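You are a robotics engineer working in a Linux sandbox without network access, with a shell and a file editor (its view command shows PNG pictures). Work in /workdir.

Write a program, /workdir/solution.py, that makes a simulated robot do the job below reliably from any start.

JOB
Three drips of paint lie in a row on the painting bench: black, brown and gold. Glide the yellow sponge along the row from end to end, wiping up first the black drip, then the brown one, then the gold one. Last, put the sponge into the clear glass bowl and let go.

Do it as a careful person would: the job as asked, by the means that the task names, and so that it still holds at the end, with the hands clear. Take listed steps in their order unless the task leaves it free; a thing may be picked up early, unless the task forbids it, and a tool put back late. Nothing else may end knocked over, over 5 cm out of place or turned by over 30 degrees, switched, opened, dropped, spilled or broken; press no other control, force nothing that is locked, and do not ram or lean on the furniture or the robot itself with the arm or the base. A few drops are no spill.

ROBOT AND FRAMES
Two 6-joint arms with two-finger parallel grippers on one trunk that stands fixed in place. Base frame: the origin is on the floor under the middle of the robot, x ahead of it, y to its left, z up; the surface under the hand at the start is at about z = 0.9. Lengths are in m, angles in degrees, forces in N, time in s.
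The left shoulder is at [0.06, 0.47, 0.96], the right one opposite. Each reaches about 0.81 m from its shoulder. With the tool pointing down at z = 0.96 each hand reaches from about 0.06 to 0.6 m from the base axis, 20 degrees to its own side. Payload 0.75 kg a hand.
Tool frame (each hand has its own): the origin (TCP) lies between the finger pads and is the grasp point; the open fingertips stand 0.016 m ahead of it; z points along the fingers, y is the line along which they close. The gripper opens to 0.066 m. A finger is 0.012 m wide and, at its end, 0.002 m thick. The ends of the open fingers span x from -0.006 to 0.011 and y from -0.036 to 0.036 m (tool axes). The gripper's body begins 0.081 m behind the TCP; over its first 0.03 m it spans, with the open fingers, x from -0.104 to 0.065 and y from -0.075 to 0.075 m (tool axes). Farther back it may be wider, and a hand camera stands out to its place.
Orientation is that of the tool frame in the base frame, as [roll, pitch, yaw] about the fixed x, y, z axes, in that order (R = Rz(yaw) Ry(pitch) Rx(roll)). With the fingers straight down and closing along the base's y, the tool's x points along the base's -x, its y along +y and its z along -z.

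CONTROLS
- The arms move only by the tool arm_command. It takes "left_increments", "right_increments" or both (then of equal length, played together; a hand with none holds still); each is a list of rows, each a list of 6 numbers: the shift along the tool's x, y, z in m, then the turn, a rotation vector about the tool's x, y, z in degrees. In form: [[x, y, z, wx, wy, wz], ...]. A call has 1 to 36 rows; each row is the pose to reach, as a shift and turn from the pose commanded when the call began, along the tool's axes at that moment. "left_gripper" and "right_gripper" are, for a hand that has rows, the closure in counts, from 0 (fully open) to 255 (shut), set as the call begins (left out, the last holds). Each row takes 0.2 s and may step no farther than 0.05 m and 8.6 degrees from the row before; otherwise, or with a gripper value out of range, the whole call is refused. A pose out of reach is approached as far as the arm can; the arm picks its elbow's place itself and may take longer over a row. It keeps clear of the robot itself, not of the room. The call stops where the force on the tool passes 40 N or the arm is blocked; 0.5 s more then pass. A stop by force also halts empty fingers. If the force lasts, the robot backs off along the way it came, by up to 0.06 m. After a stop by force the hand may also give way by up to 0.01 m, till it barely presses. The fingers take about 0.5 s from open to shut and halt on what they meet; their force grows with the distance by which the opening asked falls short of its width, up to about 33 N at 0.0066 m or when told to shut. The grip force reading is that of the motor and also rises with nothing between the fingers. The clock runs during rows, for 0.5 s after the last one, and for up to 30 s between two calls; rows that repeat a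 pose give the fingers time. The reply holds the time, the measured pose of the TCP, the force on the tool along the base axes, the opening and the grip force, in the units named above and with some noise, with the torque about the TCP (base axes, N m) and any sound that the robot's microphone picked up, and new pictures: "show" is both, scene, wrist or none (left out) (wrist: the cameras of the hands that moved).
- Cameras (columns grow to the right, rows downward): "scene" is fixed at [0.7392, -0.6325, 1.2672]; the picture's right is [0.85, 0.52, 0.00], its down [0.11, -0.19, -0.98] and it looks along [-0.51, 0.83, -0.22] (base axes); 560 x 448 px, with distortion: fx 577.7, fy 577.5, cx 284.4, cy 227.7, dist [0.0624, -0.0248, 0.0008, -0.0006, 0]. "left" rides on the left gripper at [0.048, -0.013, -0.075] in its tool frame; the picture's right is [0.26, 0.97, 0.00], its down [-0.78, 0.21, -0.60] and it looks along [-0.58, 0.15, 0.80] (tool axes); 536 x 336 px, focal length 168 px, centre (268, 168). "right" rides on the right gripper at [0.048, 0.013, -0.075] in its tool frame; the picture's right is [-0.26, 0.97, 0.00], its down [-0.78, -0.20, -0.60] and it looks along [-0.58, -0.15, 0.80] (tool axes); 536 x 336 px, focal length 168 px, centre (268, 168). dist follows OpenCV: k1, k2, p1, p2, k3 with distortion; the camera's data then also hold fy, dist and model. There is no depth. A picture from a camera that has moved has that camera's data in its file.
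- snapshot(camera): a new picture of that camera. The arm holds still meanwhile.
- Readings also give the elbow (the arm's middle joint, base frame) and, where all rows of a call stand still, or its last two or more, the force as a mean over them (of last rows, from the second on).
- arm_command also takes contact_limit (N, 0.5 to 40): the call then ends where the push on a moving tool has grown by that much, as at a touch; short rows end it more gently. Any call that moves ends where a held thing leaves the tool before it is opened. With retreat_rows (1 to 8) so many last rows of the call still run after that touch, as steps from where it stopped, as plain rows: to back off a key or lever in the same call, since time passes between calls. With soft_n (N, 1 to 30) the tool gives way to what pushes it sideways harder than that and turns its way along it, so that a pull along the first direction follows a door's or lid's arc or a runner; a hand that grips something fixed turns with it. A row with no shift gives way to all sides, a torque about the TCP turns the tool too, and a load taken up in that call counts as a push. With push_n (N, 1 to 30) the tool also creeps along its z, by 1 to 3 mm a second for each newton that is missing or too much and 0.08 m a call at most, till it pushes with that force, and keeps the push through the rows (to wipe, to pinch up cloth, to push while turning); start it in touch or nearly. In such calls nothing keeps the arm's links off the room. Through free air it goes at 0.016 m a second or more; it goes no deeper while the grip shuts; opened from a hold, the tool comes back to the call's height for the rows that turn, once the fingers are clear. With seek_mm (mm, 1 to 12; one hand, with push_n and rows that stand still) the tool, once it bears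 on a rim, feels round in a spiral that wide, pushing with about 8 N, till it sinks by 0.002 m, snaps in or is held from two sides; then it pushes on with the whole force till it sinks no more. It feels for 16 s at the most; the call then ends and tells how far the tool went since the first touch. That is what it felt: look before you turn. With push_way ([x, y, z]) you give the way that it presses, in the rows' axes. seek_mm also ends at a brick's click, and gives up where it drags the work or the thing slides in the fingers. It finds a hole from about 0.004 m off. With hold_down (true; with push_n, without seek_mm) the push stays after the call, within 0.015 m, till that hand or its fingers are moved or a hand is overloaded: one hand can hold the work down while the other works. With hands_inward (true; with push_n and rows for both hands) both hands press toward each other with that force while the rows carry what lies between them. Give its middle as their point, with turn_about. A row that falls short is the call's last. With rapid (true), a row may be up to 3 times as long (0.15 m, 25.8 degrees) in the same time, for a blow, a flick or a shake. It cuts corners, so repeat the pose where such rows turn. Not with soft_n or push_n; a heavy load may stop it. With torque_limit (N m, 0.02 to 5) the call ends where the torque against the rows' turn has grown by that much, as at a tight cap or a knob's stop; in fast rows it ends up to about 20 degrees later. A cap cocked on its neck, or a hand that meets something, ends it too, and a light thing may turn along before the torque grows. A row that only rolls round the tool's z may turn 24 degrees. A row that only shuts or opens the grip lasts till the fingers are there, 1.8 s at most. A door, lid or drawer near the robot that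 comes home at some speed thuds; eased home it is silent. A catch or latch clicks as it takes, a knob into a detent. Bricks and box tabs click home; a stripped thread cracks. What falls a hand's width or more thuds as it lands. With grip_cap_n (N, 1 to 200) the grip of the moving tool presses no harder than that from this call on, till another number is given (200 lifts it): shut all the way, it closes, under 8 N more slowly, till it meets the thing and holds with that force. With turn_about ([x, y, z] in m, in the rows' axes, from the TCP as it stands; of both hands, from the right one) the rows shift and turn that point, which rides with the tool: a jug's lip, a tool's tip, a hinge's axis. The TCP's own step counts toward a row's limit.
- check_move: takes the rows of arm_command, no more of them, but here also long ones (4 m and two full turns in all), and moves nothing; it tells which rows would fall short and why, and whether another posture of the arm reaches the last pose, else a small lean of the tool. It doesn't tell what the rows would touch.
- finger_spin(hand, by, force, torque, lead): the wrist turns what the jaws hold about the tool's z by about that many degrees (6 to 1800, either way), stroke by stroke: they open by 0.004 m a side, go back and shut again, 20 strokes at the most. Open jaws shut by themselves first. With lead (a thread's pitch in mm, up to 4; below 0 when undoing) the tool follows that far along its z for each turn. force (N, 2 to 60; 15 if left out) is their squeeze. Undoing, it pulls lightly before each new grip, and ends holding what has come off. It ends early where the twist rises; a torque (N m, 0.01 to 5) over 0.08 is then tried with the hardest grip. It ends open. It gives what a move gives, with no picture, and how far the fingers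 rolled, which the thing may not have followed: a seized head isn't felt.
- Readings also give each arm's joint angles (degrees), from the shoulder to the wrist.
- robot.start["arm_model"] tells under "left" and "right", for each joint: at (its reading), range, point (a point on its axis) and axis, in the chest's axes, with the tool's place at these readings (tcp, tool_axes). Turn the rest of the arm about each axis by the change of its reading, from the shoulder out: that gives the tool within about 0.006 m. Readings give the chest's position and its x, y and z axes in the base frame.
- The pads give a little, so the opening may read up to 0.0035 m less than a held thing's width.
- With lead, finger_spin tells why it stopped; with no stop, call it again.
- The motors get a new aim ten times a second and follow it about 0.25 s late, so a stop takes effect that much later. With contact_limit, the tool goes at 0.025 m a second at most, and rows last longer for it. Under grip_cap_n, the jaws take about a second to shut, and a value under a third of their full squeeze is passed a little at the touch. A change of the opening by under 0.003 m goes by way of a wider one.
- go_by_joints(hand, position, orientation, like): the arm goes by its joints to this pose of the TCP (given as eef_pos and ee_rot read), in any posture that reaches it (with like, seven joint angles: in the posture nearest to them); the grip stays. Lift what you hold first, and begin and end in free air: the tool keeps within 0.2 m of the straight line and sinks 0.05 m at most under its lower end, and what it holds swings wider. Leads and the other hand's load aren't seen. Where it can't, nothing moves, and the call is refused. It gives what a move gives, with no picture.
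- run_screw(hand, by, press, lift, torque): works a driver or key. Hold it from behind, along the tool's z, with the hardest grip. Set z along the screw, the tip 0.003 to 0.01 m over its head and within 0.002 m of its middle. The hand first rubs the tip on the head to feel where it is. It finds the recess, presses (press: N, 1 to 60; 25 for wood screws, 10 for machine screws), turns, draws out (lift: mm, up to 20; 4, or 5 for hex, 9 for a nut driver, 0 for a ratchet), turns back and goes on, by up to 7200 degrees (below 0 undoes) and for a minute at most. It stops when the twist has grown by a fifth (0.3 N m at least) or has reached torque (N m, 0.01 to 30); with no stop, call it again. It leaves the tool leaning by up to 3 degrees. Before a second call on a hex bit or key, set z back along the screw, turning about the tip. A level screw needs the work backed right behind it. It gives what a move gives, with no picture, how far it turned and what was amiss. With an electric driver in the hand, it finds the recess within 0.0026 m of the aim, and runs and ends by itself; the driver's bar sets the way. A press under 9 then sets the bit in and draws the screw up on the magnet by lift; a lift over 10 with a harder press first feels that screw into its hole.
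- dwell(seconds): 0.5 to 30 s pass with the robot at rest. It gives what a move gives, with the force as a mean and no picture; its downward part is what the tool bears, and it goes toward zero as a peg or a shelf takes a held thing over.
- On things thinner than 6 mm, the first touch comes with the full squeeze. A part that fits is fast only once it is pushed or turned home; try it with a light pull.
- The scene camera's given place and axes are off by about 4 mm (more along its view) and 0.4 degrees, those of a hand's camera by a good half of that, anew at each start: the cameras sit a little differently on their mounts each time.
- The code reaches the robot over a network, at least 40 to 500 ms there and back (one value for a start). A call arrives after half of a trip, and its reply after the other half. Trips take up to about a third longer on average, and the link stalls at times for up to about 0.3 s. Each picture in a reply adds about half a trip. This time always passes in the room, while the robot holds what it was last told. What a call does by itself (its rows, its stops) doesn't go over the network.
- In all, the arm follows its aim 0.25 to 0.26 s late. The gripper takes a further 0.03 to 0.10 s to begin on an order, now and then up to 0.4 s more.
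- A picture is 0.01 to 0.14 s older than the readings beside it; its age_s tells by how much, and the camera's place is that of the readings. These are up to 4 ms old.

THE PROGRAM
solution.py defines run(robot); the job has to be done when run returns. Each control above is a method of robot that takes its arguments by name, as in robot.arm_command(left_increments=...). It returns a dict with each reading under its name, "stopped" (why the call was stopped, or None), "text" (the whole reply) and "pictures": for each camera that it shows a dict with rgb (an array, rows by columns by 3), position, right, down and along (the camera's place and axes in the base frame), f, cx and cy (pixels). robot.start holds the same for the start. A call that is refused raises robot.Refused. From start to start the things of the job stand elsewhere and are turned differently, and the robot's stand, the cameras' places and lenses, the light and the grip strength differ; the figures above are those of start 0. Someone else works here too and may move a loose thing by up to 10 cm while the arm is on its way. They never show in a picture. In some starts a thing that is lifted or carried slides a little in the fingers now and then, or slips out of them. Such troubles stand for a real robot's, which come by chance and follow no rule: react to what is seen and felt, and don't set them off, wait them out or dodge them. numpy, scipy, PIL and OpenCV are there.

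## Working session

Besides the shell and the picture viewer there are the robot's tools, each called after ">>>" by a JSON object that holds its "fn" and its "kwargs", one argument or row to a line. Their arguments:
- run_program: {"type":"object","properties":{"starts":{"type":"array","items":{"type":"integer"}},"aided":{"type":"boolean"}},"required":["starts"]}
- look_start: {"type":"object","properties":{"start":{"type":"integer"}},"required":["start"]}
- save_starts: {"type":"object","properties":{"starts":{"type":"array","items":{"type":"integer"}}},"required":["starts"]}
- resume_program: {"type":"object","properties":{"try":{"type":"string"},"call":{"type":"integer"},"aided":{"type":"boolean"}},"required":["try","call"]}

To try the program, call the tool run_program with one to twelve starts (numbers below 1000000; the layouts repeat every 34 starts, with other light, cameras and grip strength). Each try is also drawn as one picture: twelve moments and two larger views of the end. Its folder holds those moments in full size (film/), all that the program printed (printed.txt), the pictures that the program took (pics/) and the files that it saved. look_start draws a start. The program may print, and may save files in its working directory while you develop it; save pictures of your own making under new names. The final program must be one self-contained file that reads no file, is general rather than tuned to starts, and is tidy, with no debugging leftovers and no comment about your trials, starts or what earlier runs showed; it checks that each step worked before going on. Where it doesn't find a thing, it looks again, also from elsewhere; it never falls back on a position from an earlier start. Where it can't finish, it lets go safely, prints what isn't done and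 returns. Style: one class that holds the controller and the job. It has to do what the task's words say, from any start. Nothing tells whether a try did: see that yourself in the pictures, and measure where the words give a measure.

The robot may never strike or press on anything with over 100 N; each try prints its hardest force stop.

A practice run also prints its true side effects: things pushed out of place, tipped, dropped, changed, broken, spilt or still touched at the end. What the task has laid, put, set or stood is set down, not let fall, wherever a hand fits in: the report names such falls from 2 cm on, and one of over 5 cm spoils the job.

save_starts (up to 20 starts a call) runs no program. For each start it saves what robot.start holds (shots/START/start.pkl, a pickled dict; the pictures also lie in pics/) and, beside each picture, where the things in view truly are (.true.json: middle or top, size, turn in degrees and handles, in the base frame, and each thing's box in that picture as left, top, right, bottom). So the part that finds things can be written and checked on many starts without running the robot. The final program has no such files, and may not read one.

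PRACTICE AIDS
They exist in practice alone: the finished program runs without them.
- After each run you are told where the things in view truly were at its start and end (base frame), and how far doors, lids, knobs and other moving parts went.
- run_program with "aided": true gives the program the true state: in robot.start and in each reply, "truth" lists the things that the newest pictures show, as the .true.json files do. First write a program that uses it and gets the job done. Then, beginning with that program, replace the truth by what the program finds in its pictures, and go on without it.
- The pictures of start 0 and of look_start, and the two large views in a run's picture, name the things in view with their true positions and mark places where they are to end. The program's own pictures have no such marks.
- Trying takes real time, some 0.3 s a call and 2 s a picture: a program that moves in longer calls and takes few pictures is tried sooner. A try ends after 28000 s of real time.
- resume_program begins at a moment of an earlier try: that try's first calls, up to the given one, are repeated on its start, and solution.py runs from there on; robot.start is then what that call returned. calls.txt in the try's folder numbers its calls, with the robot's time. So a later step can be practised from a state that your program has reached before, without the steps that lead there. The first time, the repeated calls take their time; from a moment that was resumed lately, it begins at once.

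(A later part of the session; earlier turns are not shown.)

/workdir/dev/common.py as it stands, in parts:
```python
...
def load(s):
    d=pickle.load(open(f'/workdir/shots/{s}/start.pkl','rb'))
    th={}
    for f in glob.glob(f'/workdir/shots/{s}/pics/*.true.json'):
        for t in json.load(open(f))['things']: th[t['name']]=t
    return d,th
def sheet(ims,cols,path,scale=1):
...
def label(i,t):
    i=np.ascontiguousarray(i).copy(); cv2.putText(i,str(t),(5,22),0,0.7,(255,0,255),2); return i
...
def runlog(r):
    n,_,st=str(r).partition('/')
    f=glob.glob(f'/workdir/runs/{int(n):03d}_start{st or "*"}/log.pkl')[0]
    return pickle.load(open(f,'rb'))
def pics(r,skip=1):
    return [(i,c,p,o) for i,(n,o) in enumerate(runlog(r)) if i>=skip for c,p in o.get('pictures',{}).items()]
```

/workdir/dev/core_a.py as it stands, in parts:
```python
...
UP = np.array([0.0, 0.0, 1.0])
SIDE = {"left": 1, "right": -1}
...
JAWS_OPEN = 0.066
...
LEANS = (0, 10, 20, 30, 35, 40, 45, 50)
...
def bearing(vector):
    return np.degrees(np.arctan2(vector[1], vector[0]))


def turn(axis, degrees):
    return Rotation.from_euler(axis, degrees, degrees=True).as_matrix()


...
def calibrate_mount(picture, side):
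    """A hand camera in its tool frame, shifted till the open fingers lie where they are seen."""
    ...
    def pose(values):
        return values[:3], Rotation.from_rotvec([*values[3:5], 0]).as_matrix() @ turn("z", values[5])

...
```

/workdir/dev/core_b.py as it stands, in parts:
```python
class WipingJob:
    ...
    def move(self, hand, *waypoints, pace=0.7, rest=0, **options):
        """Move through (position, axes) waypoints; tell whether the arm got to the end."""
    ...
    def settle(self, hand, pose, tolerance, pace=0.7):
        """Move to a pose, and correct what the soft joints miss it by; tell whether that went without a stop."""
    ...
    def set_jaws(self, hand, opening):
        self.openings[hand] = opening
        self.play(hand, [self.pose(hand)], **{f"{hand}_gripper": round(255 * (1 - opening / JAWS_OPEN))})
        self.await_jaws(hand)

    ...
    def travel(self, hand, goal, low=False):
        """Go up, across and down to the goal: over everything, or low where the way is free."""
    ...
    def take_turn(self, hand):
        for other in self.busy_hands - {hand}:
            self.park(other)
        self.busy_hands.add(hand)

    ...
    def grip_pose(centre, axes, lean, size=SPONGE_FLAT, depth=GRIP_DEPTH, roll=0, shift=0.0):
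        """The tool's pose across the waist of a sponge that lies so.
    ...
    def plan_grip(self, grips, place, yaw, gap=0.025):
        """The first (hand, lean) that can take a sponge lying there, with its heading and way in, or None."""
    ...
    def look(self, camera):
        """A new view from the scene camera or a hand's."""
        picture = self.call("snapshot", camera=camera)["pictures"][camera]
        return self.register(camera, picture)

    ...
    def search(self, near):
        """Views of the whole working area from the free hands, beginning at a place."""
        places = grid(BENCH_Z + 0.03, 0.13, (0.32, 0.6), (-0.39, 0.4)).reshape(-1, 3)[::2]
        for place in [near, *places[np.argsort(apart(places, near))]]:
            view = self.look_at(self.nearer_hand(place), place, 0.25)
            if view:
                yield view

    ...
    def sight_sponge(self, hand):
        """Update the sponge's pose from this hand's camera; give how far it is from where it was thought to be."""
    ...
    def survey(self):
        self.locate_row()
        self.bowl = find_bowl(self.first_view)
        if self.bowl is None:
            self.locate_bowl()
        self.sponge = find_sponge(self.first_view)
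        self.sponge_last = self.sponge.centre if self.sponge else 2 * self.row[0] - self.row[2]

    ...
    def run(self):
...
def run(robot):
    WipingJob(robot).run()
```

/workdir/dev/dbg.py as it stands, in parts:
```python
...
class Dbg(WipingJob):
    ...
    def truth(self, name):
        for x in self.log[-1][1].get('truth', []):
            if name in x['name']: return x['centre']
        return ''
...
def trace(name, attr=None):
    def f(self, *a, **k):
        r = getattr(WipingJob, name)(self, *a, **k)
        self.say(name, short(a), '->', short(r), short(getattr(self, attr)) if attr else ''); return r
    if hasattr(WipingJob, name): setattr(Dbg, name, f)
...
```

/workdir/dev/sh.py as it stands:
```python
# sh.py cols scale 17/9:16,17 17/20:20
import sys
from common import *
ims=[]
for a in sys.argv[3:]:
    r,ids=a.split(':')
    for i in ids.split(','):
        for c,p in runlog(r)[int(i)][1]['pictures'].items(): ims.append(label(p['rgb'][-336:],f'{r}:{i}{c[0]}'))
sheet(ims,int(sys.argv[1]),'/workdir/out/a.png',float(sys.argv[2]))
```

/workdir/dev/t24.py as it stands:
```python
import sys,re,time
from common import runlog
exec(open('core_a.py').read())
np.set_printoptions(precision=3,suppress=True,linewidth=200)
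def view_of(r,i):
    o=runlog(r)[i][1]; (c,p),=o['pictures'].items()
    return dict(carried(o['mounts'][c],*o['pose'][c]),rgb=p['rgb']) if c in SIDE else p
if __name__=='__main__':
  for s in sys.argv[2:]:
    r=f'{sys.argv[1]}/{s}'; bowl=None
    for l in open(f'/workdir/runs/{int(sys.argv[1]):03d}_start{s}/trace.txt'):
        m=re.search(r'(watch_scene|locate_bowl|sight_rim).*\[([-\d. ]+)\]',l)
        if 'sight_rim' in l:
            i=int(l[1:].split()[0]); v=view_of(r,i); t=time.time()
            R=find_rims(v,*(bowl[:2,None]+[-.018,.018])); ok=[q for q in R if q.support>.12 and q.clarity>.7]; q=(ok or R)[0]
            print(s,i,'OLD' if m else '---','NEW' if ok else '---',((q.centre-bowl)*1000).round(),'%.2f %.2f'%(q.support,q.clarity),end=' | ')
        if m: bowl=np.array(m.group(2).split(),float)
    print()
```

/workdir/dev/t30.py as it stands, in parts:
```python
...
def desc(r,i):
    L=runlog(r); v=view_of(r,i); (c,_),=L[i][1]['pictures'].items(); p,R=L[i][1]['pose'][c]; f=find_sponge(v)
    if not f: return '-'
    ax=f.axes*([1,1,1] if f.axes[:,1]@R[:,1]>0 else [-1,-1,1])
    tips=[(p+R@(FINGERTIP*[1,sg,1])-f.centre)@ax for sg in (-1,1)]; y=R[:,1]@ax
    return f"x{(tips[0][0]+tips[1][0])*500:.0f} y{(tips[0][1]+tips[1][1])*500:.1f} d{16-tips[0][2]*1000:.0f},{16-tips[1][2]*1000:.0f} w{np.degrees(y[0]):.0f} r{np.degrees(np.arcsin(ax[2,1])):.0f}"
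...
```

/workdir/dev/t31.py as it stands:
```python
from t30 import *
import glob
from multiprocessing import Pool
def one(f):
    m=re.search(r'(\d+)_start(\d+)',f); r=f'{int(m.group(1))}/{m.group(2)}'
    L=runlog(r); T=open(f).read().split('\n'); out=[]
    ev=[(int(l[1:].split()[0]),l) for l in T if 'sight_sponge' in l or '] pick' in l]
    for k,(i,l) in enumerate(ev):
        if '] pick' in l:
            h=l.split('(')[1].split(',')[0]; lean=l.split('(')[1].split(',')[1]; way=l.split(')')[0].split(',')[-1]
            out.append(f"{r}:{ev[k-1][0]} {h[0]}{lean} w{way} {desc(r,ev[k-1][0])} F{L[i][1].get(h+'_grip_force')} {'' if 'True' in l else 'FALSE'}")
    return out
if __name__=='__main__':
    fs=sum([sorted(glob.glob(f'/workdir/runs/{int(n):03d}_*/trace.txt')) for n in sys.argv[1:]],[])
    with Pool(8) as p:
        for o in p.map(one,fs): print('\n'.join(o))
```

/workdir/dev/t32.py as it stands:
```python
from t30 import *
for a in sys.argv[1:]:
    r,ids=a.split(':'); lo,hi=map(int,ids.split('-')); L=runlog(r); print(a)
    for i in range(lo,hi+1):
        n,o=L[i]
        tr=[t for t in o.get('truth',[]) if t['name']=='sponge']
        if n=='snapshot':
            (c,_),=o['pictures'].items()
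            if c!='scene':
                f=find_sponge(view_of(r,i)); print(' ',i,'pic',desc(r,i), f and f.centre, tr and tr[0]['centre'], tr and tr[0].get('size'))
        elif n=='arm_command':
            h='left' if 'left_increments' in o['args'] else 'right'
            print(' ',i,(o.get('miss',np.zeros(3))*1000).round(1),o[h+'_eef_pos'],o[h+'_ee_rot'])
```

View /workdir/out/a.png

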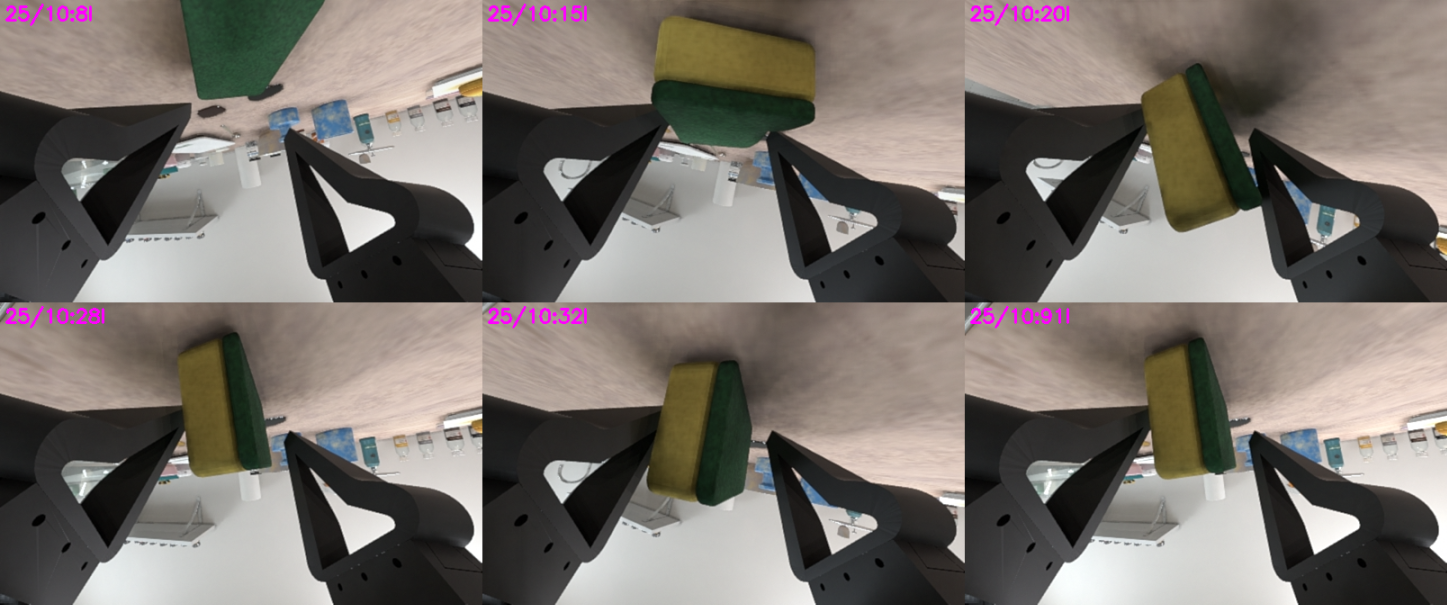

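```bash
cd /workdir/dev && python3 t32.py 25/11:74-81; for i in 137 176; do python3 t32.py 25/11:$i-$i | tail -1; done; python3 t31.py 25 | grep -v '^25/1[01]:' | paste - -; ./tr 25 18 0 400 q | grep -v 'SS\|miss' | tail -32 | sed 's/free_fingertips (right) ->//' | cut -c1-110 | tr '\n' ' '; python3 sh.py 3 0.9 25/11:74,81,137 25/18:120,128,215 2>&1 | tail -1
```

```text
25/11:74-81
  74 pic x-0 y8.6 d-52,-26 w0 r1 [ 0.328 -0.027  0.92 ] [0.332, -0.021, 0.916] None
  75 [ 0.9  0.6 -1.1] [0.3145, -0.0232, 0.9691] [-160.6, 0.2, -81.7]
  76 [-0.3 -0.   0. ] [0.3154, -0.0235, 0.9567] [-161.1, 0.2, -81.2]
  77 [-1.8 -1.5 -1.3] [0.3212, -0.0239, 0.9508] [-164.6, -0.3, -81.6]
  78 [0.9 0.7 0. ] [0.329, -0.0209, 0.9495] [-169.2, 0.0, -81.4]
  79 [-0.   0.3 -0.1] [0.3334, -0.0206, 0.946] [-175.6, 0.5, -81.7]
  80 [0.7 0.3 0.9] [0.338, -0.02, 0.9415] [178.9, 0.1, -81.7]
  81 pic x-0 y-3.4 d15,15 w1 r1 [ 0.335 -0.025  0.923] [0.337, -0.021, 0.916] None
  137 pic x-1 y-3.2 d17,16 w1 r1 [ 0.327 -0.026  0.923] [0.329, -0.022, 0.916] None
  176 pic x-1 y-3.3 d17,16 w1 r1 [ 0.327 -0.026  0.923] [0.329, -0.021, 0.916] None
	25/12:18 l45 w1 x-1 y0.7 d19,19 w0 r2 F5.1 
25/12:73 r0 w1 x-0 y-0.4 d21,21 w1 r-0 F5.0 	25/13:18 l35 w-1 - F4.4 
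25/13:77 r0 w1 x1 y-0.3 d18,19 w-0 r-1 F4.5 	25/14:27 l40 w-1 x-2 y0.5 d22,22 w0 r-0 F5.8 
25/14:84 r0 w1 x-1 y0.1 d19,19 w-0 r-0 F4.4 	25/15:18 l0 w1 x-0 y0.6 d20,21 w2 r3 F4.2 
25/15:70 r50 w-1 - F5.4 	25/15:124 r0 w-1 x2 y-0.5 d20,19 w1 r-2 F4.2 
25/16:18 l45 w-1 x-1 y0.5 d21,22 w-1 r-1 F4.9 	25/16:87 r0 w-1 x-0 y-0.1 d22,22 w-0 r1 F4.9 
25/17:18 l35 w-1 x1 y-0.4 d19,19 w-1 r-3 F5.4 	25/17:81 l40 w-1 x-0 y-0.5 d21,20 w1 r-3 F5.3 
25/17:139 r0 w-1 x-1 y0.5 d24,23 w0 r-2 F5.6 	25/18:18 l0 w-1 x-2 y0.6 d23,23 w-1 r-0 F4.8 
25/18:61 r30 w1 x0 y-0.5 d22,22 w-1 r3 F4.4 	25/18:118 r0 w1 x-1 y-0.3 d22,22 w-1 r2 F4.7 
25/19:21 l50 w-1 - FNone FALSE	25/19:47 l50 w-1 - F5.6 
25/19:103 r0 w-1 x-1 y0.6 d22,22 w1 r-2 F4.6 	
150 TRUE BOWL [0.363,-0.345,0.94] 151 TRUE BOWL [0.362,-0.343,0.942] 152 TRUE BOWL [0.362,-0.34,0.944] 153  [False False]  154 TRUE BOWL [0.363,-0.343,0.941] 155 TRUE BOWL [0.363,-0.344,0.94] 161 TRUE BOWL [0.363,-0.345,0.941] 162  [False False]  163 TRUE BOWL [0.364,-0.346,0.94] 165 TRUE BOWL [0.364,-0.344,0.941] 167 TRUE BOWL [0.364,-0.344,0.94] 171  [False False]  179 TRUE BOWL [0.365,-0.346,0.942] 180  [False False]  181 TRUE BOWL [0.366,-0.346,0.94] 183 TRUE BOWL [0.365,-0.345,0.941] 185 TRUE BOWL [0.365,-0.345,0.94] 188 TRUE BOWL [0.366,-0.345,0.941] 189  [False False]  190 TRUE BOWL [0.366,-0.345,0.94] 197 TRUE BOWL [0.365,-0.346,0.941] 199 TRUE BOWL [0.365,-0.347,0.94] 200  [True True]  201 TRUE BOWL [0.365,-0.349,0.941] 202 TRUE BOWL [0.366,-0.352,0.94] 206  [False False]  208 TRUE BOWL [0.365,-0.35,0.942] 209 TRUE BOWL [0.366,-0.349,0.943] 211 TRUE BOWL [0.364,-0.348,0.94] 214 TRUE BOWL [0.364,-0.346,0.942] 215  [False False]  216 TRUE BOWL [0.365,-0.347,0.94] 
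```

```bash
cd /workdir/dev && python3 sh.py 3 0.9 25/11:81 25/19:21 25/18:148,153,200,206; ./tr 25 18 136 158 | cut -c1-120 | grep -v TRUE;  ./tr 25 18 196 206 | cut -c1-120 | grep -v TRUE
```

```text
136 . r 1 [0.3632,-0.3457,0.9539] [178.0,-1.5,-179.7] F [-0.4,-0.7,-9.4] 0.0485 4.3 [0.361,-0.349,0.941]
137 . r 1 [0.3635,-0.3458,0.9552] [178.0,-1.3,-179.7] F [1.6,-0.7,-7.6] 0.0658 0.1 [0.361,-0.349,0.941]
139 SS 0.003 
140 . r 1 [0.3648,-0.3439,0.9645] [178.7,-1.4,-179.6] F [-11.9,-5.4,-5.5] 0.0658 0.1 [0.361,-0.347,0.947]
141 . r 2 [0.3661,-0.3429,0.9655] [173.2,-2.1,-178.9] F [13.8,5.2,1.1] 0.0658 0.4 [0.361,-0.345,0.945]
142 . r 2 [0.3658,-0.3458,0.9703] [166.5,-1.9,-178.8] F [14.2,3.4,2.0] 0.0658 0.3 [0.361,-0.345,0.947]
143 . r 1 [0.3654,-0.3472,0.9734] [162.0,-2.0,-179.3] F [14.2,3.1,2.3] 0.0658 0.5 [0.36,-0.344,0.95]
144 free_fingertips (right) -> [False False] 
145 . r 2 [0.365,-0.3447,0.9696] [170.4,-2.1,-179.6] F [-12.5,-3.5,-4.2] 0.0658 0.1 [0.361,-0.345,0.947]
146 . r 2 [0.3655,-0.3407,0.9611] [178.5,-1.6,-179.3] F [-13.2,-5.7,-4.2] 0.0658 0.1 [0.361,-0.345,0.941]
147 . r 1 [0.3655,-0.3419,0.9556] [179.2,-1.9,-179.0] F [1.3,1.2,8.3] 0.0654 0.1 [0.361,-0.346,0.938]
148 SS 0.007 
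149 . r 2 [0.3637,-0.3414,0.959] [-173.8,3.9,-176.9] F [13.2,6.8,1.3] 0.0653 0.1 [0.363,-0.347,0.941]
150 . r 2 [0.3624,-0.3421,0.9662] [-167.3,4.4,-176.5] F [-11.6,-8.4,-4.7] 0.0654 0.1 [0.363,-0.349,0.946]
151 . r 1 [0.3628,-0.3395,0.9689] [-162.1,4.1,-176.6] F [-10.2,-8.2,-3.2] 0.0653 0.0 [0.364,-0.349,0.949]
152 . r 1 [0.3622,-0.3365,0.9701] [-156.5,4.0,-176.5] F [-10.1,-9.3,-2.1] 0.0652 0.1 [0.364,-0.347,0.952]
153 free_fingertips (right) -> [False False] 
154 . r 2 [0.3633,-0.3413,0.9655] [-164.9,3.9,-176.2] F [11.5,7.5,2.8] 0.0652 0.0 [0.364,-0.35,0.946]
155 . r 2 [0.3634,-0.3444,0.9589] [-173.7,3.9,-176.5] F [12.6,7.7,2.3] 0.0657 0.7 [0.364,-0.349,0.942]
156 . r 1 [0.3649,-0.3441,0.953] [-173.9,4.2,-177.0] F [2.4,-0.1,8.7] 0.0655 0.1 [0.365,-0.349,0.94]
157 SS 0.011 
158 . r 2 [0.3632,-0.3427,0.9549] [-179.6,-0.2,-179.7] F [-12.6,-4.8,-4.4] 0.0656 0.0 [0.362,-0.346,0.941]
196 . r 2 [0.3632,-0.3437,0.9649] [167.9,-0.1,-179.9] F [14.3,3.8,1.6] 0.0657 0.1 [0.365,-0.343,0.949]
197 . r 1 [0.3626,-0.3456,0.9682] [163.0,0.2,179.8] F [14.5,3.5,2.6] 0.0653 0.1 [0.363,-0.343,0.953]
199 . r 1 [0.3607,-0.3469,0.9818] [162.9,-0.3,179.9] F [-0.7,1.6,-10.3] 0.0654 0.8 [0.355,-0.342,0.958]
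200 free_fingertips (right) -> [True True] 
201 . r 1 [0.3641,-0.353,0.9726] [162.7,0.3,180.0] F [2.5,1.8,7.8] 0.0653 0.1 [0.362,-0.349,0.953]
202 . r 1 [0.3634,-0.358,0.9757] [162.9,-0.3,179.7] F [-0.2,1.6,-10.5] 0.0659 0.5 [0.361,-0.355,0.955]
203 . r 1 [0.3633,-0.3584,0.9925] [163.1,0.2,179.6] F [-0.3,-0.6,-9.6] 0.0659 0.0 [0.361,-0.355,0.971]
205 . r 1 [0.3633,-0.3572,1.0074] [163.1,0.2,179.6] F [-0.2,-0.9,-9.8] 0.0659 0.6 [0.361,-0.354,0.986]
206 free_fingertips (right) -> [False False] 
```

View /workdir/out/a.png

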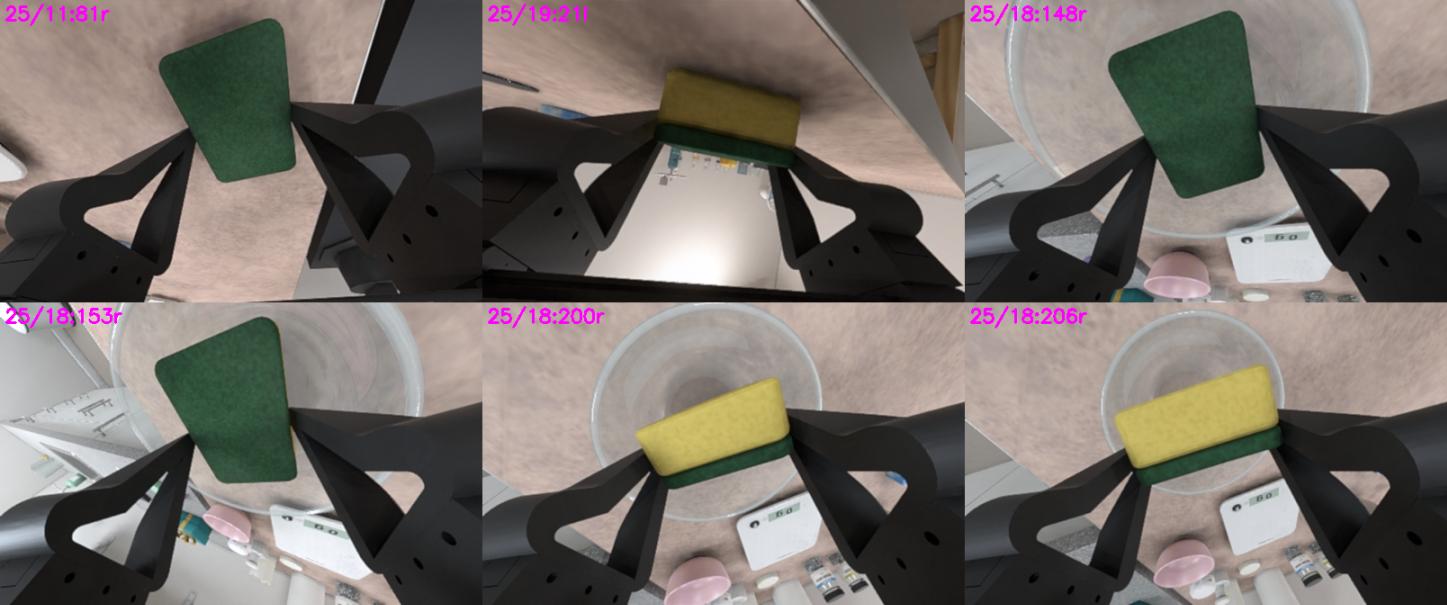

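```bash
cd /workdir/dev && ./tr 25 18 130 136 | cut -c1-120 | grep -v TRUE; cat > t34.py <<'EOF'
import sys,re,glob
from common import runlog
for n in sys.argv[1:]:
  for f in sorted(glob.glob(f'/workdir/runs/{int(n):03d}_*/trace.txt')):
    m=re.search(r'(\d+)_start(\d+)',f); r=f'{int(m.group(1))}/{m.group(2)}'; L=runlog(r); out=[]; new=True
    for l in open(f):
        if 'free_fingertips' in l:
            i=int(l[1:].split()[0]); h='left' if '(left' in l else 'right'
            while h+'_width' not in L[i][1]: i-=1
            if new: out.append(f"{h[0]}{L[i][1][h+'_width']*1e4-600:.0f}:"); new=False
            out.append(str(l.count('True')))
        if 'let_go' in l: out.append(' '); new=True
        if 'lower_into' in l: out.append('BOWL ')
    print(r,''.join(out))
EOF
python3 t34.py 24 25; head -c 600 e11.py; for i in 2 3 4 5 6 7 8 9; do echo "== e$i"; head -c 200 e$i.py | tr '\n' ' '; done
```

```text
130 . r 1 [0.3643,-0.3429,0.9942] [178.2,-1.3,-179.8] F [1.5,0.4,6.7] 0.0485 4.4 [0.362,-0.346,0.982]
131 sight_rim (right) -> (view,[0.358 -0.344 0.981]) 
131 note_slide (view) -> -0.000 
132 . r 1 [0.3636,-0.3439,0.9794] [177.9,-1.4,-179.3] F [2.6,0.9,7.4] 0.0485 4.1 [0.361,-0.346,0.966]
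133 . r 1 [0.3635,-0.3445,0.9631] [178.0,-1.1,-179.5] F [2.0,1.3,6.5] 0.0485 4.8 [0.361,-0.347,0.95]
134 . r 1 [0.3631,-0.3453,0.9454] [178.1,-1.7,-179.5] F [2.5,1.8,7.8] 0.0485 3.9 [0.36,-0.348,0.934]
134 lower_into_bowl () -> True 
135 . r 1 [0.3628,-0.3461,0.9465] [178.1,-2.1,-179.7] F [-3.0,-0.8,-7.1] 0.0485 4.9 [0.36,-0.349,0.935]
136 . r 1 [0.3632,-0.3457,0.9539] [178.0,-1.5,-179.7] F [-0.4,-0.7,-9.4] 0.0485 4.3 [0.361,-0.349,0.941]
24/1 l62:12 l60:12 l57:12 l62:12 l60:12 l56:012 l60:12 l61:12 l58:12 l57:12 
24/2 l60:12 l62:12 l61:12 l60:12 l57:12 l61:12 l60:12 l61:12 l58:12 l61:12 
24/26 l60:12 l62:12 l61:012 l61:22 
24/3 l59:12 l62:12 l59:12 l56:12 l60:12 l59:12 l60:12 l58:0012 l57:12 l57:12 
24/35 l59:12 l58:12 l61:12 l58:12 l59:12 l60:12 l60:12 l59:12 l58:012 l57:12 
24/37 l54:12 l60:12 l61:12 l55:12 l59:12 l59:012 l55:012 l55:12 l54:12 l57:12 
25/10 l60:00000000
25/11 l56:12 r63:110012 r63:1112 r63:11012 r63:12 r63:12 r63:12 r63:12 r63:12 
25/12 l57:12 BOWL r63:12 
25/13 l64:12 BOWL r59:12 
25/14 l54:12 BOWL r56:12 
25/15 l60:012 r62:12 BOWL r60:12 
25/16 l58:12 BOWL r59:012 
25/17 l59:12 l62:12 BOWL r57:12 
25/18 l56:12 r60:12 BOWL r58:000000200
25/19 l59:12 l57:12 BOWL r61:12 

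def EXP(j):
    j.survey(); out=[]; h='left'
    def gaps(tag):
        r=j.fingertip_gaps(h); out.append(tag+('-' if r is None else f"{r[0]*1000:.0f},{r[1]*1000:.0f}")+f"z{(j.truth('sponge') or [0,0,0])[2]*1000-916:.0f}"); return r
    def strip(rest, lean, side):
        # side: sign of tool y of the caught finger
        p,R=j.pose(h); j.openings[h]=0.03
        j.move(h,(p+0.018*side*R[:,1],R),pace=0.2,left_gripper=round(255*(1-0.03/JAWS_OPEN))); j.await_jaws(h)
        p,R=j.pose(h); tip=p+R@[0.005,side*0.016,0.018]; top=rest.centre[2]+0.016
        for roll,zfree in ((0,0.001),(14,-0.00== e2
def grasp(b, h, ctr, yaw, tilt, cam, off=0.0, tip=0.010):     Rs = Rot.from_euler('z', yaw, degrees=True).as_matrix()     G = tool_axes(0, tilt)     low = G @ [0.008, 0, 0.018]     def at(height): ret== e3
def run(robot):     b = B(robot); h='left'     def sp():         t=b.truth('sponge'); print('     ',t['centre'],t['top_z'])     try:         R = tool_axes(-50, 38)         b.move(h, [0.445, 0.26, 0.98== e4
def alpha(v, pts):     out = []     a = np.linspace(0, 6.283, 40)     for x, y in pts:         ring = lambda rs: np.median(sample(v['rgb'].astype(np.float32), project(v, np.array([np.stack([x + r * np== e5
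def run(robot):     b = B(robot); h='left'     D = [(0.452, 0.185), (0.451, 0.093), (0.451, 0.004)]     try:         for s in (3, 5, 8, 12):             o = b.call('dwell', seconds=s)             prin== e6
def run(robot):     b = B(robot); h='left'     try:         R = tool_axes(-50, 38)         way = list(R.T @ [0, 0, -1.])         def glide(d, n):             d = R.T @ np.array(d)             o = b.ca== e7
REPLAY=('015_start0',50) def EXP(j):     j.run()     h='right'; b=np.array([0.307,-0.183,RIM_Z]); hd=bearing(b-j.shoulders[h]); side=turn('z',hd)[:,1]     j.travel(h,j.held_pose(b+0.11*side,hd,0.115))== e8
def EXP(j):     j.survey(); h='left'; j.take_turn(h)     rng=np.random.default_rng(int(abs(j.sponge.centre[0])*1e6))     def aim(lean,depth,roll=0,out=0,s=1):         sp=j.sponge; tool=turn('x',-s*rol== e9
 def EXP(j):     j.survey(); g=j.wiping_grips()     grip=j.plan_grip([(h,l) for l in LEANS for h in SIDE], j.sponge.centre, bearing(j.sponge.axes[:,0])); h=grip[0]     real=j.set_jaws; j.set_jaws=lamb
```

```bash
cd /workdir/dev && cat > e12.py <<'EOF'

REPLAY=('025_start18',136)
class Done(Exception): pass
def EXP(j):
    real=j.let_go; h='right'
    def rel(tag=''):
        p,R=j.pose(h); s=np.array(j.truth('sponge')); b=np.array(j.truth('glass'))
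        print(f"{tag} z{p[2]*1000:.0f} rel{((s-p)*1000).round()} b{(b*1000).round()}".replace('. ',' '),end=' | ')
    def lg(hand,lean,sponge):
        if len(j.log)<136: return real(hand,lean,sponge)
        j.set_jaws(h,JAWS_OPEN); rel('open')
        p,R=j.pose(h); a=sponge.axes[:,0]
        for k in range(10):
            j.move(h,(p+a*0.012*(-1)**k+0.002*k*UP,R)); rel()
        j.move(h,(p+0.035*UP,R)); rel('end'); j.look(h)
        raise Done
    j.let_go=lg
    try: j.run()
    except Done: pass
EOF
cat core_a.py core_b.py dbg.py e12.py > ../solution.py
```

```text
(no output)
```

>>> {"fn": "resume_program", "kwargs": {
  "try": "025_start18",
  "call": 136,
  "aided": true
}}

```text
start 18: the program ran to its end; ended at 167 s after 14 calls; force stops 0; side effects: none; picture: runs/026_start18/film.png
truly, at the start (base frame, m): sponge middle [0.345, 0.217, 0.916]; glass test bowl middle [0.361, -0.349, 0.94], turned 76.0 degrees; mint green paintbrush middle [0.587, 0.505, 0.904], turned -12.0 degrees; teaspoon middle [0.605, -0.135, 0.907], turned -6.0 degrees; blue mould plunger middle [0.59, 0.005, 0.932], turned -90.0 degrees; kitchen scale middle [0.65, -0.27, 0.909], turned -90.0 degrees
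truly, at the end (base frame, m): sponge middle [0.373, -0.35, 0.938]; glass test bowl middle [0.369, -0.348, 0.94], turned 82.0 degrees; kitchen scale tare button middle [0.564, -0.325, 0.919], slid to -0.0 (shut 0.0, open 0.002); kitchen scale middle [0.65, -0.27, 0.909], turned -90.0 degrees; pink weighing bowl middle [0.65, -0.455, 0.926], turned -90.0 degrees; teaspoon middle [0.605, -0.135, 0.907], turned -6.0 degrees; mint green paintbrush middle [0.587, 0.505, 0.904], turned -12.0 degrees; shower steamer middle [0.63, -0.625, 0.921], turned -90.0 degrees; dial middle [0.765, -0.45, 0.948], turned to 0.0 degrees (shut 0.0, open 355.0); kitchen timer middle [0.765, -0.45, 0.917], turned -80.0 degrees; blue mould plunger middle [0.59, 0.005, 0.932], turned -90.0 degrees; shower steamer middle [0.63, -0.7, 0.921], turned -90.0 degrees
truly, parts that move: turntable plate turns from 0 (shut) to 360 (open) degrees: 0 at the start, 0 to 0 on the way, 0 at the end; dial turns from 0 (shut) to 355 (open) degrees: 0 at the start, 0 to 0 on the way, 0 at the end; kitchen scale tare button slides from 0 (shut) to 2 (open) mm: -0 at the start, -0 to -0 on the way, -0 at the end
open z957 rel[ -3  -3 -15.] b[ 361 -349  940.] |  z956 rel[ -8  -4 -18.] b[ 364 -349  940.] |  z958 rel[  7  -3 -16.] b[ 364 -348  940.] |  z962 rel[ -5  -3 -18.] b[ 364 -348  940.] |  z963 rel[  4  -3 -16.] b[ 363 -348  940.] |  z965 rel[ -7  -4 -28.] b[ 363 -348  940.] |  z966 rel[  9  -5 -27.] b[ 363 -348  940.] |  z970 rel[  1  -4 -31.] b[ 369 -348  940.] |  z970 rel[ 17  -4 -33.] b[ 369 -348  940.] |  z975 rel[  1  -5 -37.] b[ 369 -348  940.] |  z975 rel[ 18  -4 -37.] b[ 369 -348  940.] | end z990 rel[ 12  -5 -52.] b[ 369 -348  940.] |
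```

```bash
cd /workdir/dev && cat > e13.py <<'EOF'

def EXP(j):
    j.survey(); h='left'; j.take_turn(h)
    k=int(round(j.robot.start['left_eef_pos'][0]*1e4))%3
    def rel(tag=''):
        p,R=j.pose(h); s=np.array(j.truth('sponge'))
        print(f"{tag} z{s[2]*1000:.0f} {((s-p)*1000).round().astype(int).tolist()} w{j.readings['left_width']*1000:.0f} F{j.readings['left_grip_force']}",end=' | ')
    for op,depth,shut in ((0.05,0.014,0.02),(0.04,0.018,0.01),(0.056,0.016,0.025)):
        _,lean,hd,_=j.plan_grip([(h,l) for l in LEANS],j.sponge.centre,bearing(j.sponge.axes[:,0])); j.sponge.axes=turn('z',hd)
        aim=lambda d: j.grip_pose(j.sponge.centre,j.sponge.axes,lean,depth=d)
        j.travel(h,aim(-0.05)); j.sight_sponge(h); j.move(h,aim(-0.02)); j.sight_sponge(h)
        print('\n',op,depth,shut,lean,end=': ')
        j.set_jaws(h,op); j.settle(h,aim(depth),0.002); rel('down'); j.set_jaws(h,shut); rel('shut'); j.look(h)
        p,R=j.pose(h); j.move(h,(p+0.03*UP,R)); rel('up'); j.look('scene')
        j.move(h,(p+0.008*UP,R)); j.move(h,j.pose(h),rest=5,push_n=4); p,R=j.pose(h)
        j.move(h,(p+[-0.03,0.03,0],R),(p,R),pace=0.33,push_n=4); rel('drag')
        j.move(h,(p+0.005*UP,R)); j.set_jaws(h,op); j.move(h,(p+0.04*UP,R)); rel('off'); j.set_jaws(h,JAWS_OPEN); j.sight_sponge(h)
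EOF
cat core_a.py core_b.py dbg.py e13.py > ../solution.py
```

```text
(no output)
```

>>> {"fn": "run_program", "kwargs": {
  "starts": [15,18],
  "aided": true
}}

```text
start 15: the program ran to its end; ended at 76 s after 78 calls; force stops 0; side effects: none; picture: runs/027_start15/film.png
truly, at the start (base frame, m): sponge middle [0.372, 0.213, 0.916]; glass test bowl middle [0.435, -0.377, 0.94], turned -111.0 degrees; mint green paintbrush middle [0.637, 0.555, 0.904], turned -12.0 degrees
truly, at the end (base frame, m): sponge middle [0.347, 0.211, 0.916]; glass test bowl middle [0.435, -0.377, 0.94], turned -111.0 degrees; blue mould plunger middle [0.64, 0.055, 0.932], turned -90.0 degrees; blue mould sleeve middle [0.7, 0.16, 0.937], turned -90.0 degrees; teaspoon middle [0.655, -0.085, 0.907], turned -6.0 degrees; kitchen scale tare button middle [0.614, -0.275, 0.919], slid to -0.0 (shut 0.0, open 0.002); mint green paintbrush middle [0.637, 0.555, 0.904], turned -12.0 degrees
truly, parts that move: kitchen scale tare button slides from 0 (shut) to 2 (open) mm: -0 at the start, -0 to -0 on the way, -0 at the end

 0.05 0.014 0.02 0: down z915 [-4, 10, -22] w50 F1.2 | shut z915 [-3, 10, -22] w20 F2.3 | up z916 [-1, 10, -45] w20 F0.0 | drag z917 [-7, 15, -20] w19 F0.1 | off z916 [-5, 13, -62] w50 F0.0 | 
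 0.04 0.018 0.01 0: down z915 [-2, 10, -18] w40 F0.3 | shut z915 [-4, 9, -20] w11 F3.3 | up z916 [-6, 10, -41] w10 F0.2 | drag z918 [-11, 14, -17] w9 F0.0 | off z916 [-14, 8, -58] w40 F0.1 | 
 0.056 0.016 0.025 0: down z915 [-3, 9, -19] w56 F0.6 | shut z915 [-3, 9, -19] w27 F5.1 | up z916 [-4, 9, -40] w25 F0.1 | drag z917 [-8, 12, -21] w25 F0.1 | off z916 [-13, 9, -54] w56 F0.1 |

start 18: the program ran to its end; ended at 93 s after 85 calls; force stops 0; side effects: none; picture: runs/027_start18/film.png
truly, at the start (base frame, m): sponge middle [0.345, 0.217, 0.916]; glass test bowl middle [0.361, -0.349, 0.94], turned 76.0 degrees; mint green paintbrush middle [0.587, 0.505, 0.904], turned -12.0 degrees; teaspoon middle [0.605, -0.135, 0.907], turned -6.0 degrees; blue mould plunger middle [0.59, 0.005, 0.932], turned -90.0 degrees; kitchen scale middle [0.65, -0.27, 0.909], turned -90.0 degrees
truly, at the end (base frame, m): sponge middle [0.343, 0.233, 0.916]; glass test bowl middle [0.361, -0.349, 0.94], turned 76.0 degrees; blue mould sleeve middle [0.65, 0.11, 0.937], turned -90.0 degrees; blue mould plunger middle [0.59, 0.005, 0.932], turned -90.0 degrees; mint green paintbrush middle [0.587, 0.505, 0.904], turned -12.0 degrees; sprayed paper towel middle [0.712, 0.418, 0.918], its own corners [[0.602, 0.429, 0.915], [0.676, 0.314, 0.915], [0.822, 0.407, 0.918], [0.748, 0.522, 0.919]], 100% lying open; half-painted bath bomb middle [0.716, 0.421, 0.936], turned -90.0 degrees; turntable plate middle [0.722, 0.421, 0.916], turned to 0.0 degrees (shut 0.0, open 360.0); pink weighing bowl middle [0.65, -0.455, 0.926], turned -90.0 degrees; shower steamer middle [0.63, -0.625, 0.921], turned -90.0 degrees
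truly, parts that move: turntable plate turns from 0 (shut) to 360 (open) degrees: 0 at the start, 0 to 0 on the way, 0 at the end

 0.05 0.014 0.02 0: down z915 [-3, -6, -24] w50 F0.5 | shut z916 [-3, -6, -25] w21 F2.8 | up z916 [-4, -5, -51] w20 F0.2 | drag z917 [-8, -1, -23] w19 F0.0 | off z916 [-3, -3, -66] w50 F0.0 | 
 0.04 0.018 0.01 0: down z915 [-3, -4, -21] w41 F0.6 | shut z915 [-3, -5, -21] w13 F8.6 | up z916 [-3, -3, -42] w9 F0.0 | drag z917 [-8, 1, -19] w9 F0.1 | off z916 [-4, 3, -60] w40 F0.1 | 
 0.056 0.016 0.025 0: down z915 [-3, -4, -22] w56 F0.6 | shut z915 [-3, -4, -22] w26 F3.5 | up z916 [-4, -2, -44] w28 F0.8 | drag z917 [-8, 3, -23] w25 F0.1 | off z916 [-3, -1, -64] w56 F0.1 |
```

```bash
cd /workdir/dev && cat > t35.py <<'EOF'
import sys
from common import runlog
for a in sys.argv[1:]:
    r,h=a.split(':'); h={'l':'left','r':'right'}[h]; L=runlog(r); w=[o[h+'_width'] for n,o in L if h+'_width' in o]
    out=[];last=None;n=0
    for x in w:
        x='S' if x<0.06 else f'{x*1e4-600:.0f}'
        if x!=last: out.append(x)
        last=x
    print(a,' '.join(out)[:420])
EOF
python3 t35.py 25/18:r 24/37:l 24/3:l 25/15:l 25/16:r; python3 -c "
from common import runlog
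L=runlog('26/18'); print([o.get('right_width') for n,o in L]); print([o.get('right_grip_force') for n,o in L])"
```

```text
25/18:r 58 S 59 56 57 60 61 56 57 S 58 54 53 54 53 52 57 55 56 55 54 55 54 55 56 53 58 59 57 55 56 57 53 54 53 59 56 53 57 56 57
24/37:l 62 S 54 55 S 60 S 61 S 55 S 59 S 59 S 55 58 56 S 55 S 54 55 54 S 57
24/3:l 61 S 59 S 62 S 59 S 56 S 60 S 59 S 60 S 58 S 57 S 57
25/15:l 61 S 60
25/16:r 62 S 59 58 59
[0.0658, 0.0658, 0.0658, 0.0658, 0.0658, None, 0.0658, 0.0658, None, 0.0658, 0.0658, 0.0658, 0.0658, 0.0658, 0.0658, None, 0.0658, 0.0658, None, 0.0658, 0.0658, 0.0658, 0.0658, 0.0658, 0.0658, 0.0658, 0.0658, 0.0658, 0.0658, 0.0658, 0.0658, 0.0658, None, 0.0658, 0.0658, 0.0658, 0.0658, None, 0.0658, 0.0658, 0.0658, None, 0.0658, 0.0658, 0.0658, 0.0658, 0.0658, None, 0.0658, 0.0658, None, 0.0658, 0.0658, 0.0658, 0.0658, 0.0658, 0.0658, None, 0.0658, 0.0658, 0.0658, None, 0.0486, 0.0485, None, 0.0485, 0.0485, 0.0485, 0.0485, 0.0485, 0.0489, 0.0488, 0.0492, 0.049, 0.049, 0.0494, 0.0489, 0.0489, 0.0489, 0.0489, 0.0489, 0.0489, 0.0489, 0.0486, 0.049, 0.0488, 0.0488, 0.0659, 0.0656, None, 0.0656, 0.0657, 0.066, 0.066, None, 0.066, 0.066, 0.066, None, 0.066, 0.066, 0.066, None, 0.066, 0.066, None, 0.066, 0.066, None, 0.066, 0.066, 0.066, 0.0661, 0.0656, 0.0657, None, 0.0657, 0.0657, None, 0.0503, 0.0494, None, 0.0485, 0.0485, 0.0485, None, 0.0485, 0.0485, None, 0.0485, 0.0485, None, 0.0485, 0.0485, 0.0485, 0.0485, 0.0485, 0.0658, 0.0658, 0.0655, 0.0655, 0.0654, 0.0658, 0.0656, 0.0656, 0.0656, 0.0656, 0.0656, 0.0656, 0.0656, None]
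[0.0, 0.0, 0.1, 0.1, 0.0, None, 0.1, 0.1, None, 0.0, 0.0, 0.0, 0.2, 0.0, 0.0, None, 0.2, 0.1, None, 0.0, 0.1, 0.1, 0.0, 0.1, 0.1, 0.1, 0.1, 0.1, 0.0, 0.1, 0.1, 0.1, None, 0.0, 0.1, 0.0, 0.0, None, 0.1, 0.1, 0.0, None, 0.1, 0.0, 0.1, 0.1, 0.1, None, 0.0, 0.0, None, 0.1, 0.1, 0.1, 0.2, 0.0, 0.1, None, 0.0, 0.0, 0.0, None, 4.3, 4.4, None, 5.0, 4.9, 4.5, 4.4, 4.3, 5.0, 5.6, 4.7, 5.1, 5.8, 5.4, 4.5, 4.8, 5.3, 4.9, 5.0, 4.6, 4.4, 5.3, 4.7, 4.8, 4.7, 0.1, 0.1, None, 0.0, 0.0, 0.0, 0.1, None, 0.0, 0.1, 0.1, None, 0.1, 0.0, 0.1, None, 0.0, 0.1, None, 0.0, 0.0, None, 0.1, 0.1, 0.0, 0.0, 0.2, 0.1, None, 0.1, 0.1, None, 4.5, 4.7, None, 4.2, 4.9, 4.9, None, 4.3, 4.3, None, 4.7, 4.4, None, 4.1, 4.8, 3.9, 4.9, 4.3, 0.1, 0.3, 0.5, 0.4, 0.3, 0.2, 0.3, 0.0, 0.3, 0.1, 0.0, 0.2, 0.0, None]
```

```bash
cd /workdir/dev && cat > t36.py <<'EOF'
from t30 import *
import glob
good=[]
for f in sorted(glob.glob('/workdir/runs/02[45]_*/trace.txt')):
    m=re.search(r'(\d+)_start(\d+)',f); r=f'{int(m.group(1))}/{m.group(2)}'; L=runlog(r); last=None
    if r in('25/10','25/11','24/26'): continue
    for l in open(f):
        if 'sight_sponge' in l: last=int(l[1:].split()[0])
        if 'free_fingertips' in l and last:
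            i=int(l[1:].split()[0]); h='left' if '(left' in l else 'right'
            F=[L[k][1].get(h+'_grip_force') for k in range(last-1,i) if h+'_width' in L[k][1]]
            z=[round(t['centre'][2]*1000-916) for k in range(last-1,i) if h+'_width' in L[k][1] for t in L[k][1]['truth'] if t['name']=='sponge']
            if 'True' in l: good.append(np.mean(F[1:]))
            else: print(r,last,F,z,desc(r,last),'>',desc(r,i))
            last=None
print(np.percentile(good,[10,50,90,100]))
EOF
python3 t36.py
```

```text
24/1 218 [0.1, 0.0, 0.0, 0.0, 0.4] [0, 0, 1, 2, 6] x-1 y-0.2 d12,12 w1 r-3 > x2 y1.0 d11,2 w-3 r7
24/3 290 [0.0, 0.1, 0.2, 0.1, 0.0] [0, 1, 0, 2, 5] x1 y0.8 d15,14 w0 r2 > x2 y0.5 d10,2 w-4 r13
24/3 299 [0.0, 0.1, 0.0, 0.1, 0.1] [0, 1, 8, 8, 11] x-0 y-0.4 d22,23 w-3 r2 > x3 y-0.5 d7,15 w5 r-9
24/35 313 [0.1, 0.1, 0.1, 0.1, 0.0] [0, 0, 1, 1, 3] x-1 y-0.4 d16,16 w0 r-2 > x2 y0.5 d12,1 w-4 r6
24/37 209 [0.0, 0.0, 0.1, 0.0, 0.0] [0, 0, 0, 3, 6] x-1 y-0.0 d14,14 w-1 r4 > x2 y0.9 d10,2 w-3 r13
24/37 253 [0.0, 0.1, 0.0, 0.0, 0.1] [0, 1, 0, 4, 7] x1 y0.5 d16,15 w0 r1 > x2 y0.4 d11,5 w-2 r13
25/15 32 [0.1, 0.1, 0.1, 0.1, 0.0] [0, 0, 0, 6, 6] x1 y0.5 d15,15 w2 r4 > x-1 y0.7 d16,7 w-2 r13
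25/16 126 [0.0, 0.1, 0.0, 0.0, 0.1] [25, 26, 27, 34, 35] x0 y0.3 d18,21 w-2 r4 > x-0 y0.8 d18,6 w-2 r10
25/18 139 [0.1, 0.1, 0.4, 0.3, 0.5] [25, 31, 29, 31, 34] x-1 y0.2 d20,19 w0 r1 > x-1 y0.4 d20,4 w0 r4
25/18 148 [0.1, 0.1, 0.1, 0.0, 0.1] [22, 25, 30, 33, 36] x-0 y0.8 d21,12 w2 r-6 > x-1 y-1.2 d3,18 w3 r-11
25/18 157 [0.1, 0.0, 0.1, 0.2, 0.0] [24, 25, 31, 33, 38] x-1 y-0.3 d23,18 w4 r-11 > x-4 y0.6 d24,15 w2 r9
25/18 166 [0.0, 0.2, 0.0, 0.8, 0.1] [26, 39, 43, 46, 49] x-6 y-0.7 d24,30 w-1 r5 > x-2 y-1.3 d18,28 w-5 r-5
25/18 175 [0.6, 0.5, 0.4, 0.0, 0.1] [30, 31, 33, 37, 40] x-4 y-1.7 d18,30 w-2 r15 > x-3 y-1.2 d17,29 w-4 r27
25/18 184 [0.0, 0.7, 0.1, 0.0, 0.1] [24, 29, 38, 40, 43] x-4 y-2.1 d18,32 w-4 r11 > x-3 y-1.4 d18,29 w-4 r-8
25/18 210 [0.1, 0.1, 0.5, 0.0, 0.1] [35, 32, 31, 32, 36] x-6 y17.7 d27,23 w-57 r-40 > x3 y-0.7 d10,15 w5 r-11
[0.025 0.062 0.1   0.2  ]
```

```bash
cd /workdir/dev && cat > t37.py <<'EOF'
from t24 import *
from common import load,pics,sheet,label
res={h:[] for h in SIDE}
for s in range(80):
    d,_=load(s)
    for h,sd in SIDE.items(): res[h].append((calibrate_mount(d['pictures'][h],sd)['position']-[0.0477,-0.0126*sd,-0.075])*1000)
for h in SIDE:
    a=np.array(res[h]); print(h,a.mean(0),a.std(0),[(s,a[s].round(1)) for s in range(80) if (abs(a[s])>[2.5,2.5,3.5]).any()])
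for r in ('25/11','25/12'):
  for h in SIDE:
    print(r,h,[(i,((calibrate_mount(p,SIDE[h])['position']-[0.0477,-0.0126*SIDE[h],-0.075])*1000).round(1).tolist()) for i,c,p,o in pics(r,0) if c==h][:4])
sheet([label(p['rgb'],i) for i,c,p,o in pics('25/11',0) if c=='right'][:3],3,'/workdir/out/a.png',0.8)
EOF
python3 t37.py
```

```text
left [ 0.076 -0.3   -0.668] [1.865 1.396 2.728] [(4, array([-2.5,  1. , -0.4])), (8, array([-1.4, -3.1, -0.1])), (11, array([-2.3, -1.2,  3.6])), (12, array([-0.1, -3. ,  1.9])), (14, array([-0.7,  0.3,  4.3])), (17, array([-2.8,  0.9,  1.4])), (19, array([ 4.5, -0.1, -7.1])), (21, array([-1.1,  2.5,  2.4])), (25, array([ 2.6, -1.4, -1.3])), (27, array([  4.8,  -0. , -11.4])), (30, array([-4.6,  2.3,  4.7])), (32, array([-2.6, -0. ,  0.7])), (33, array([1.4, 2.6, 0.5])), (36, array([ 3.1, -3.9, -1.1])), (42, array([ 0.9, -2.3, -4.1])), (49, array([-5.6, -0.7,  6.7])), (50, array([ 2.2,  0.6, -4. ])), (56, array([-3.3, -0.4,  1.7])), (57, array([ 1.6, -3.3, -4.4])), (61, array([-2.9,  0.7, -1.5])), (62, array([ 4.8, -1.1, -3.4])), (65, array([ 2.6, -0.9, -6.3])), (66, array([ 1.7, -1.8, -3.8])), (67, array([ 1.3, -2.6, -1.5])), (72, array([ 1.4, -2. , -3.6]))]
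right [ 0.379  0.241 -1.12 ] [1.96  1.63  2.963] [(2, array([ 1.3,  0.6, -4.2])), (6, array([-3.2, -0.8,  3.6])), (8, array([ 4.4,  3.8, -8.7])), (9, array([-2.7, -1.1,  3.9])), (10, array([ 1.6, -2.7, -1.1])), (11, array([ 1. ,  2.9, -8.4])), (12, array([-1.2,  2.8, -0.6])), (15, array([-2. , -0.3,  3.7])), (16, array([ 1.6,  1.3, -4.5])), (19, array([-3. ,  1. ,  4.3])), (20, array([ 3.8,  1. , -3.3])), (22, array([ 2.8,  1.3, -3.3])), (25, array([ 3.2, -0. , -1.7])), (29, array([-1.6, -0.3,  3.6])), (30, array([ 2.1,  0.3, -3.6])), (32, array([-2. , -3.2,  0.1])), (33, array([-0.4,  2.8,  1.5])), (38, array([-2.6, -3.7,  2.2])), (39, array([ 3. ,  1.5, -5.2])), (42, array([  3.2,   3.4, -10.1])), (43, array([ 3.2, -2. , -4.1])), (45, array([ 2.1,  2. , -6.6])), (52, array([ 4.1, -0.3, -1.8])), (53, array([ 0.6, -0.7, -6. ])), (54, array([-2.6,  2.1,  1.3])), (55, array([-1.8,  0. ,  4.5])), (56, array([ 1.1,  2.5, -3.4])), (61, array([ 3.1,  1. , -4.5])), (63, array([-3.9, -1.8,  2.2])), (65, array([-4.3, -1.5,  1.9])), (66, array([-3.5, -2.3,  0.5])), (69, array([1. , 3.6, 0.9])), (73, array([ 1.5, -3.6, -0.9])), (76, array([ 4.7,  3.9, -7. ])), (79, array([ 2. ,  2.3, -5.8]))]
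25/11 left [(0, [-2.3, -1.2, 3.6]), (5, [-2.3, -1.2, 3.6]), (8, [-2.3, -1.1, 3.6]), (15, [-2.6, -1.0, 4.8])]
25/11 right [(0, [1.0, 2.9, -8.4]), (71, [-1.0, 0.5, -3.0]), (74, [-0.9, 0.8, -3.6]), (81, [-1.6, 0.5, -0.9])]
25/12 left [(0, [-0.1, -3.0, 1.9]), (5, [-0.1, -2.9, 2.2]), (8, [-0.1, -3.0, 1.8]), (15, [-0.2, -2.7, 2.4])]
25/12 right [(0, [-1.2, 2.8, -0.6]), (60, [-1.2, 2.6, -0.4]), (63, [-1.2, 2.7, -0.6]), (70, [-1.4, 2.6, 0.2])]
```

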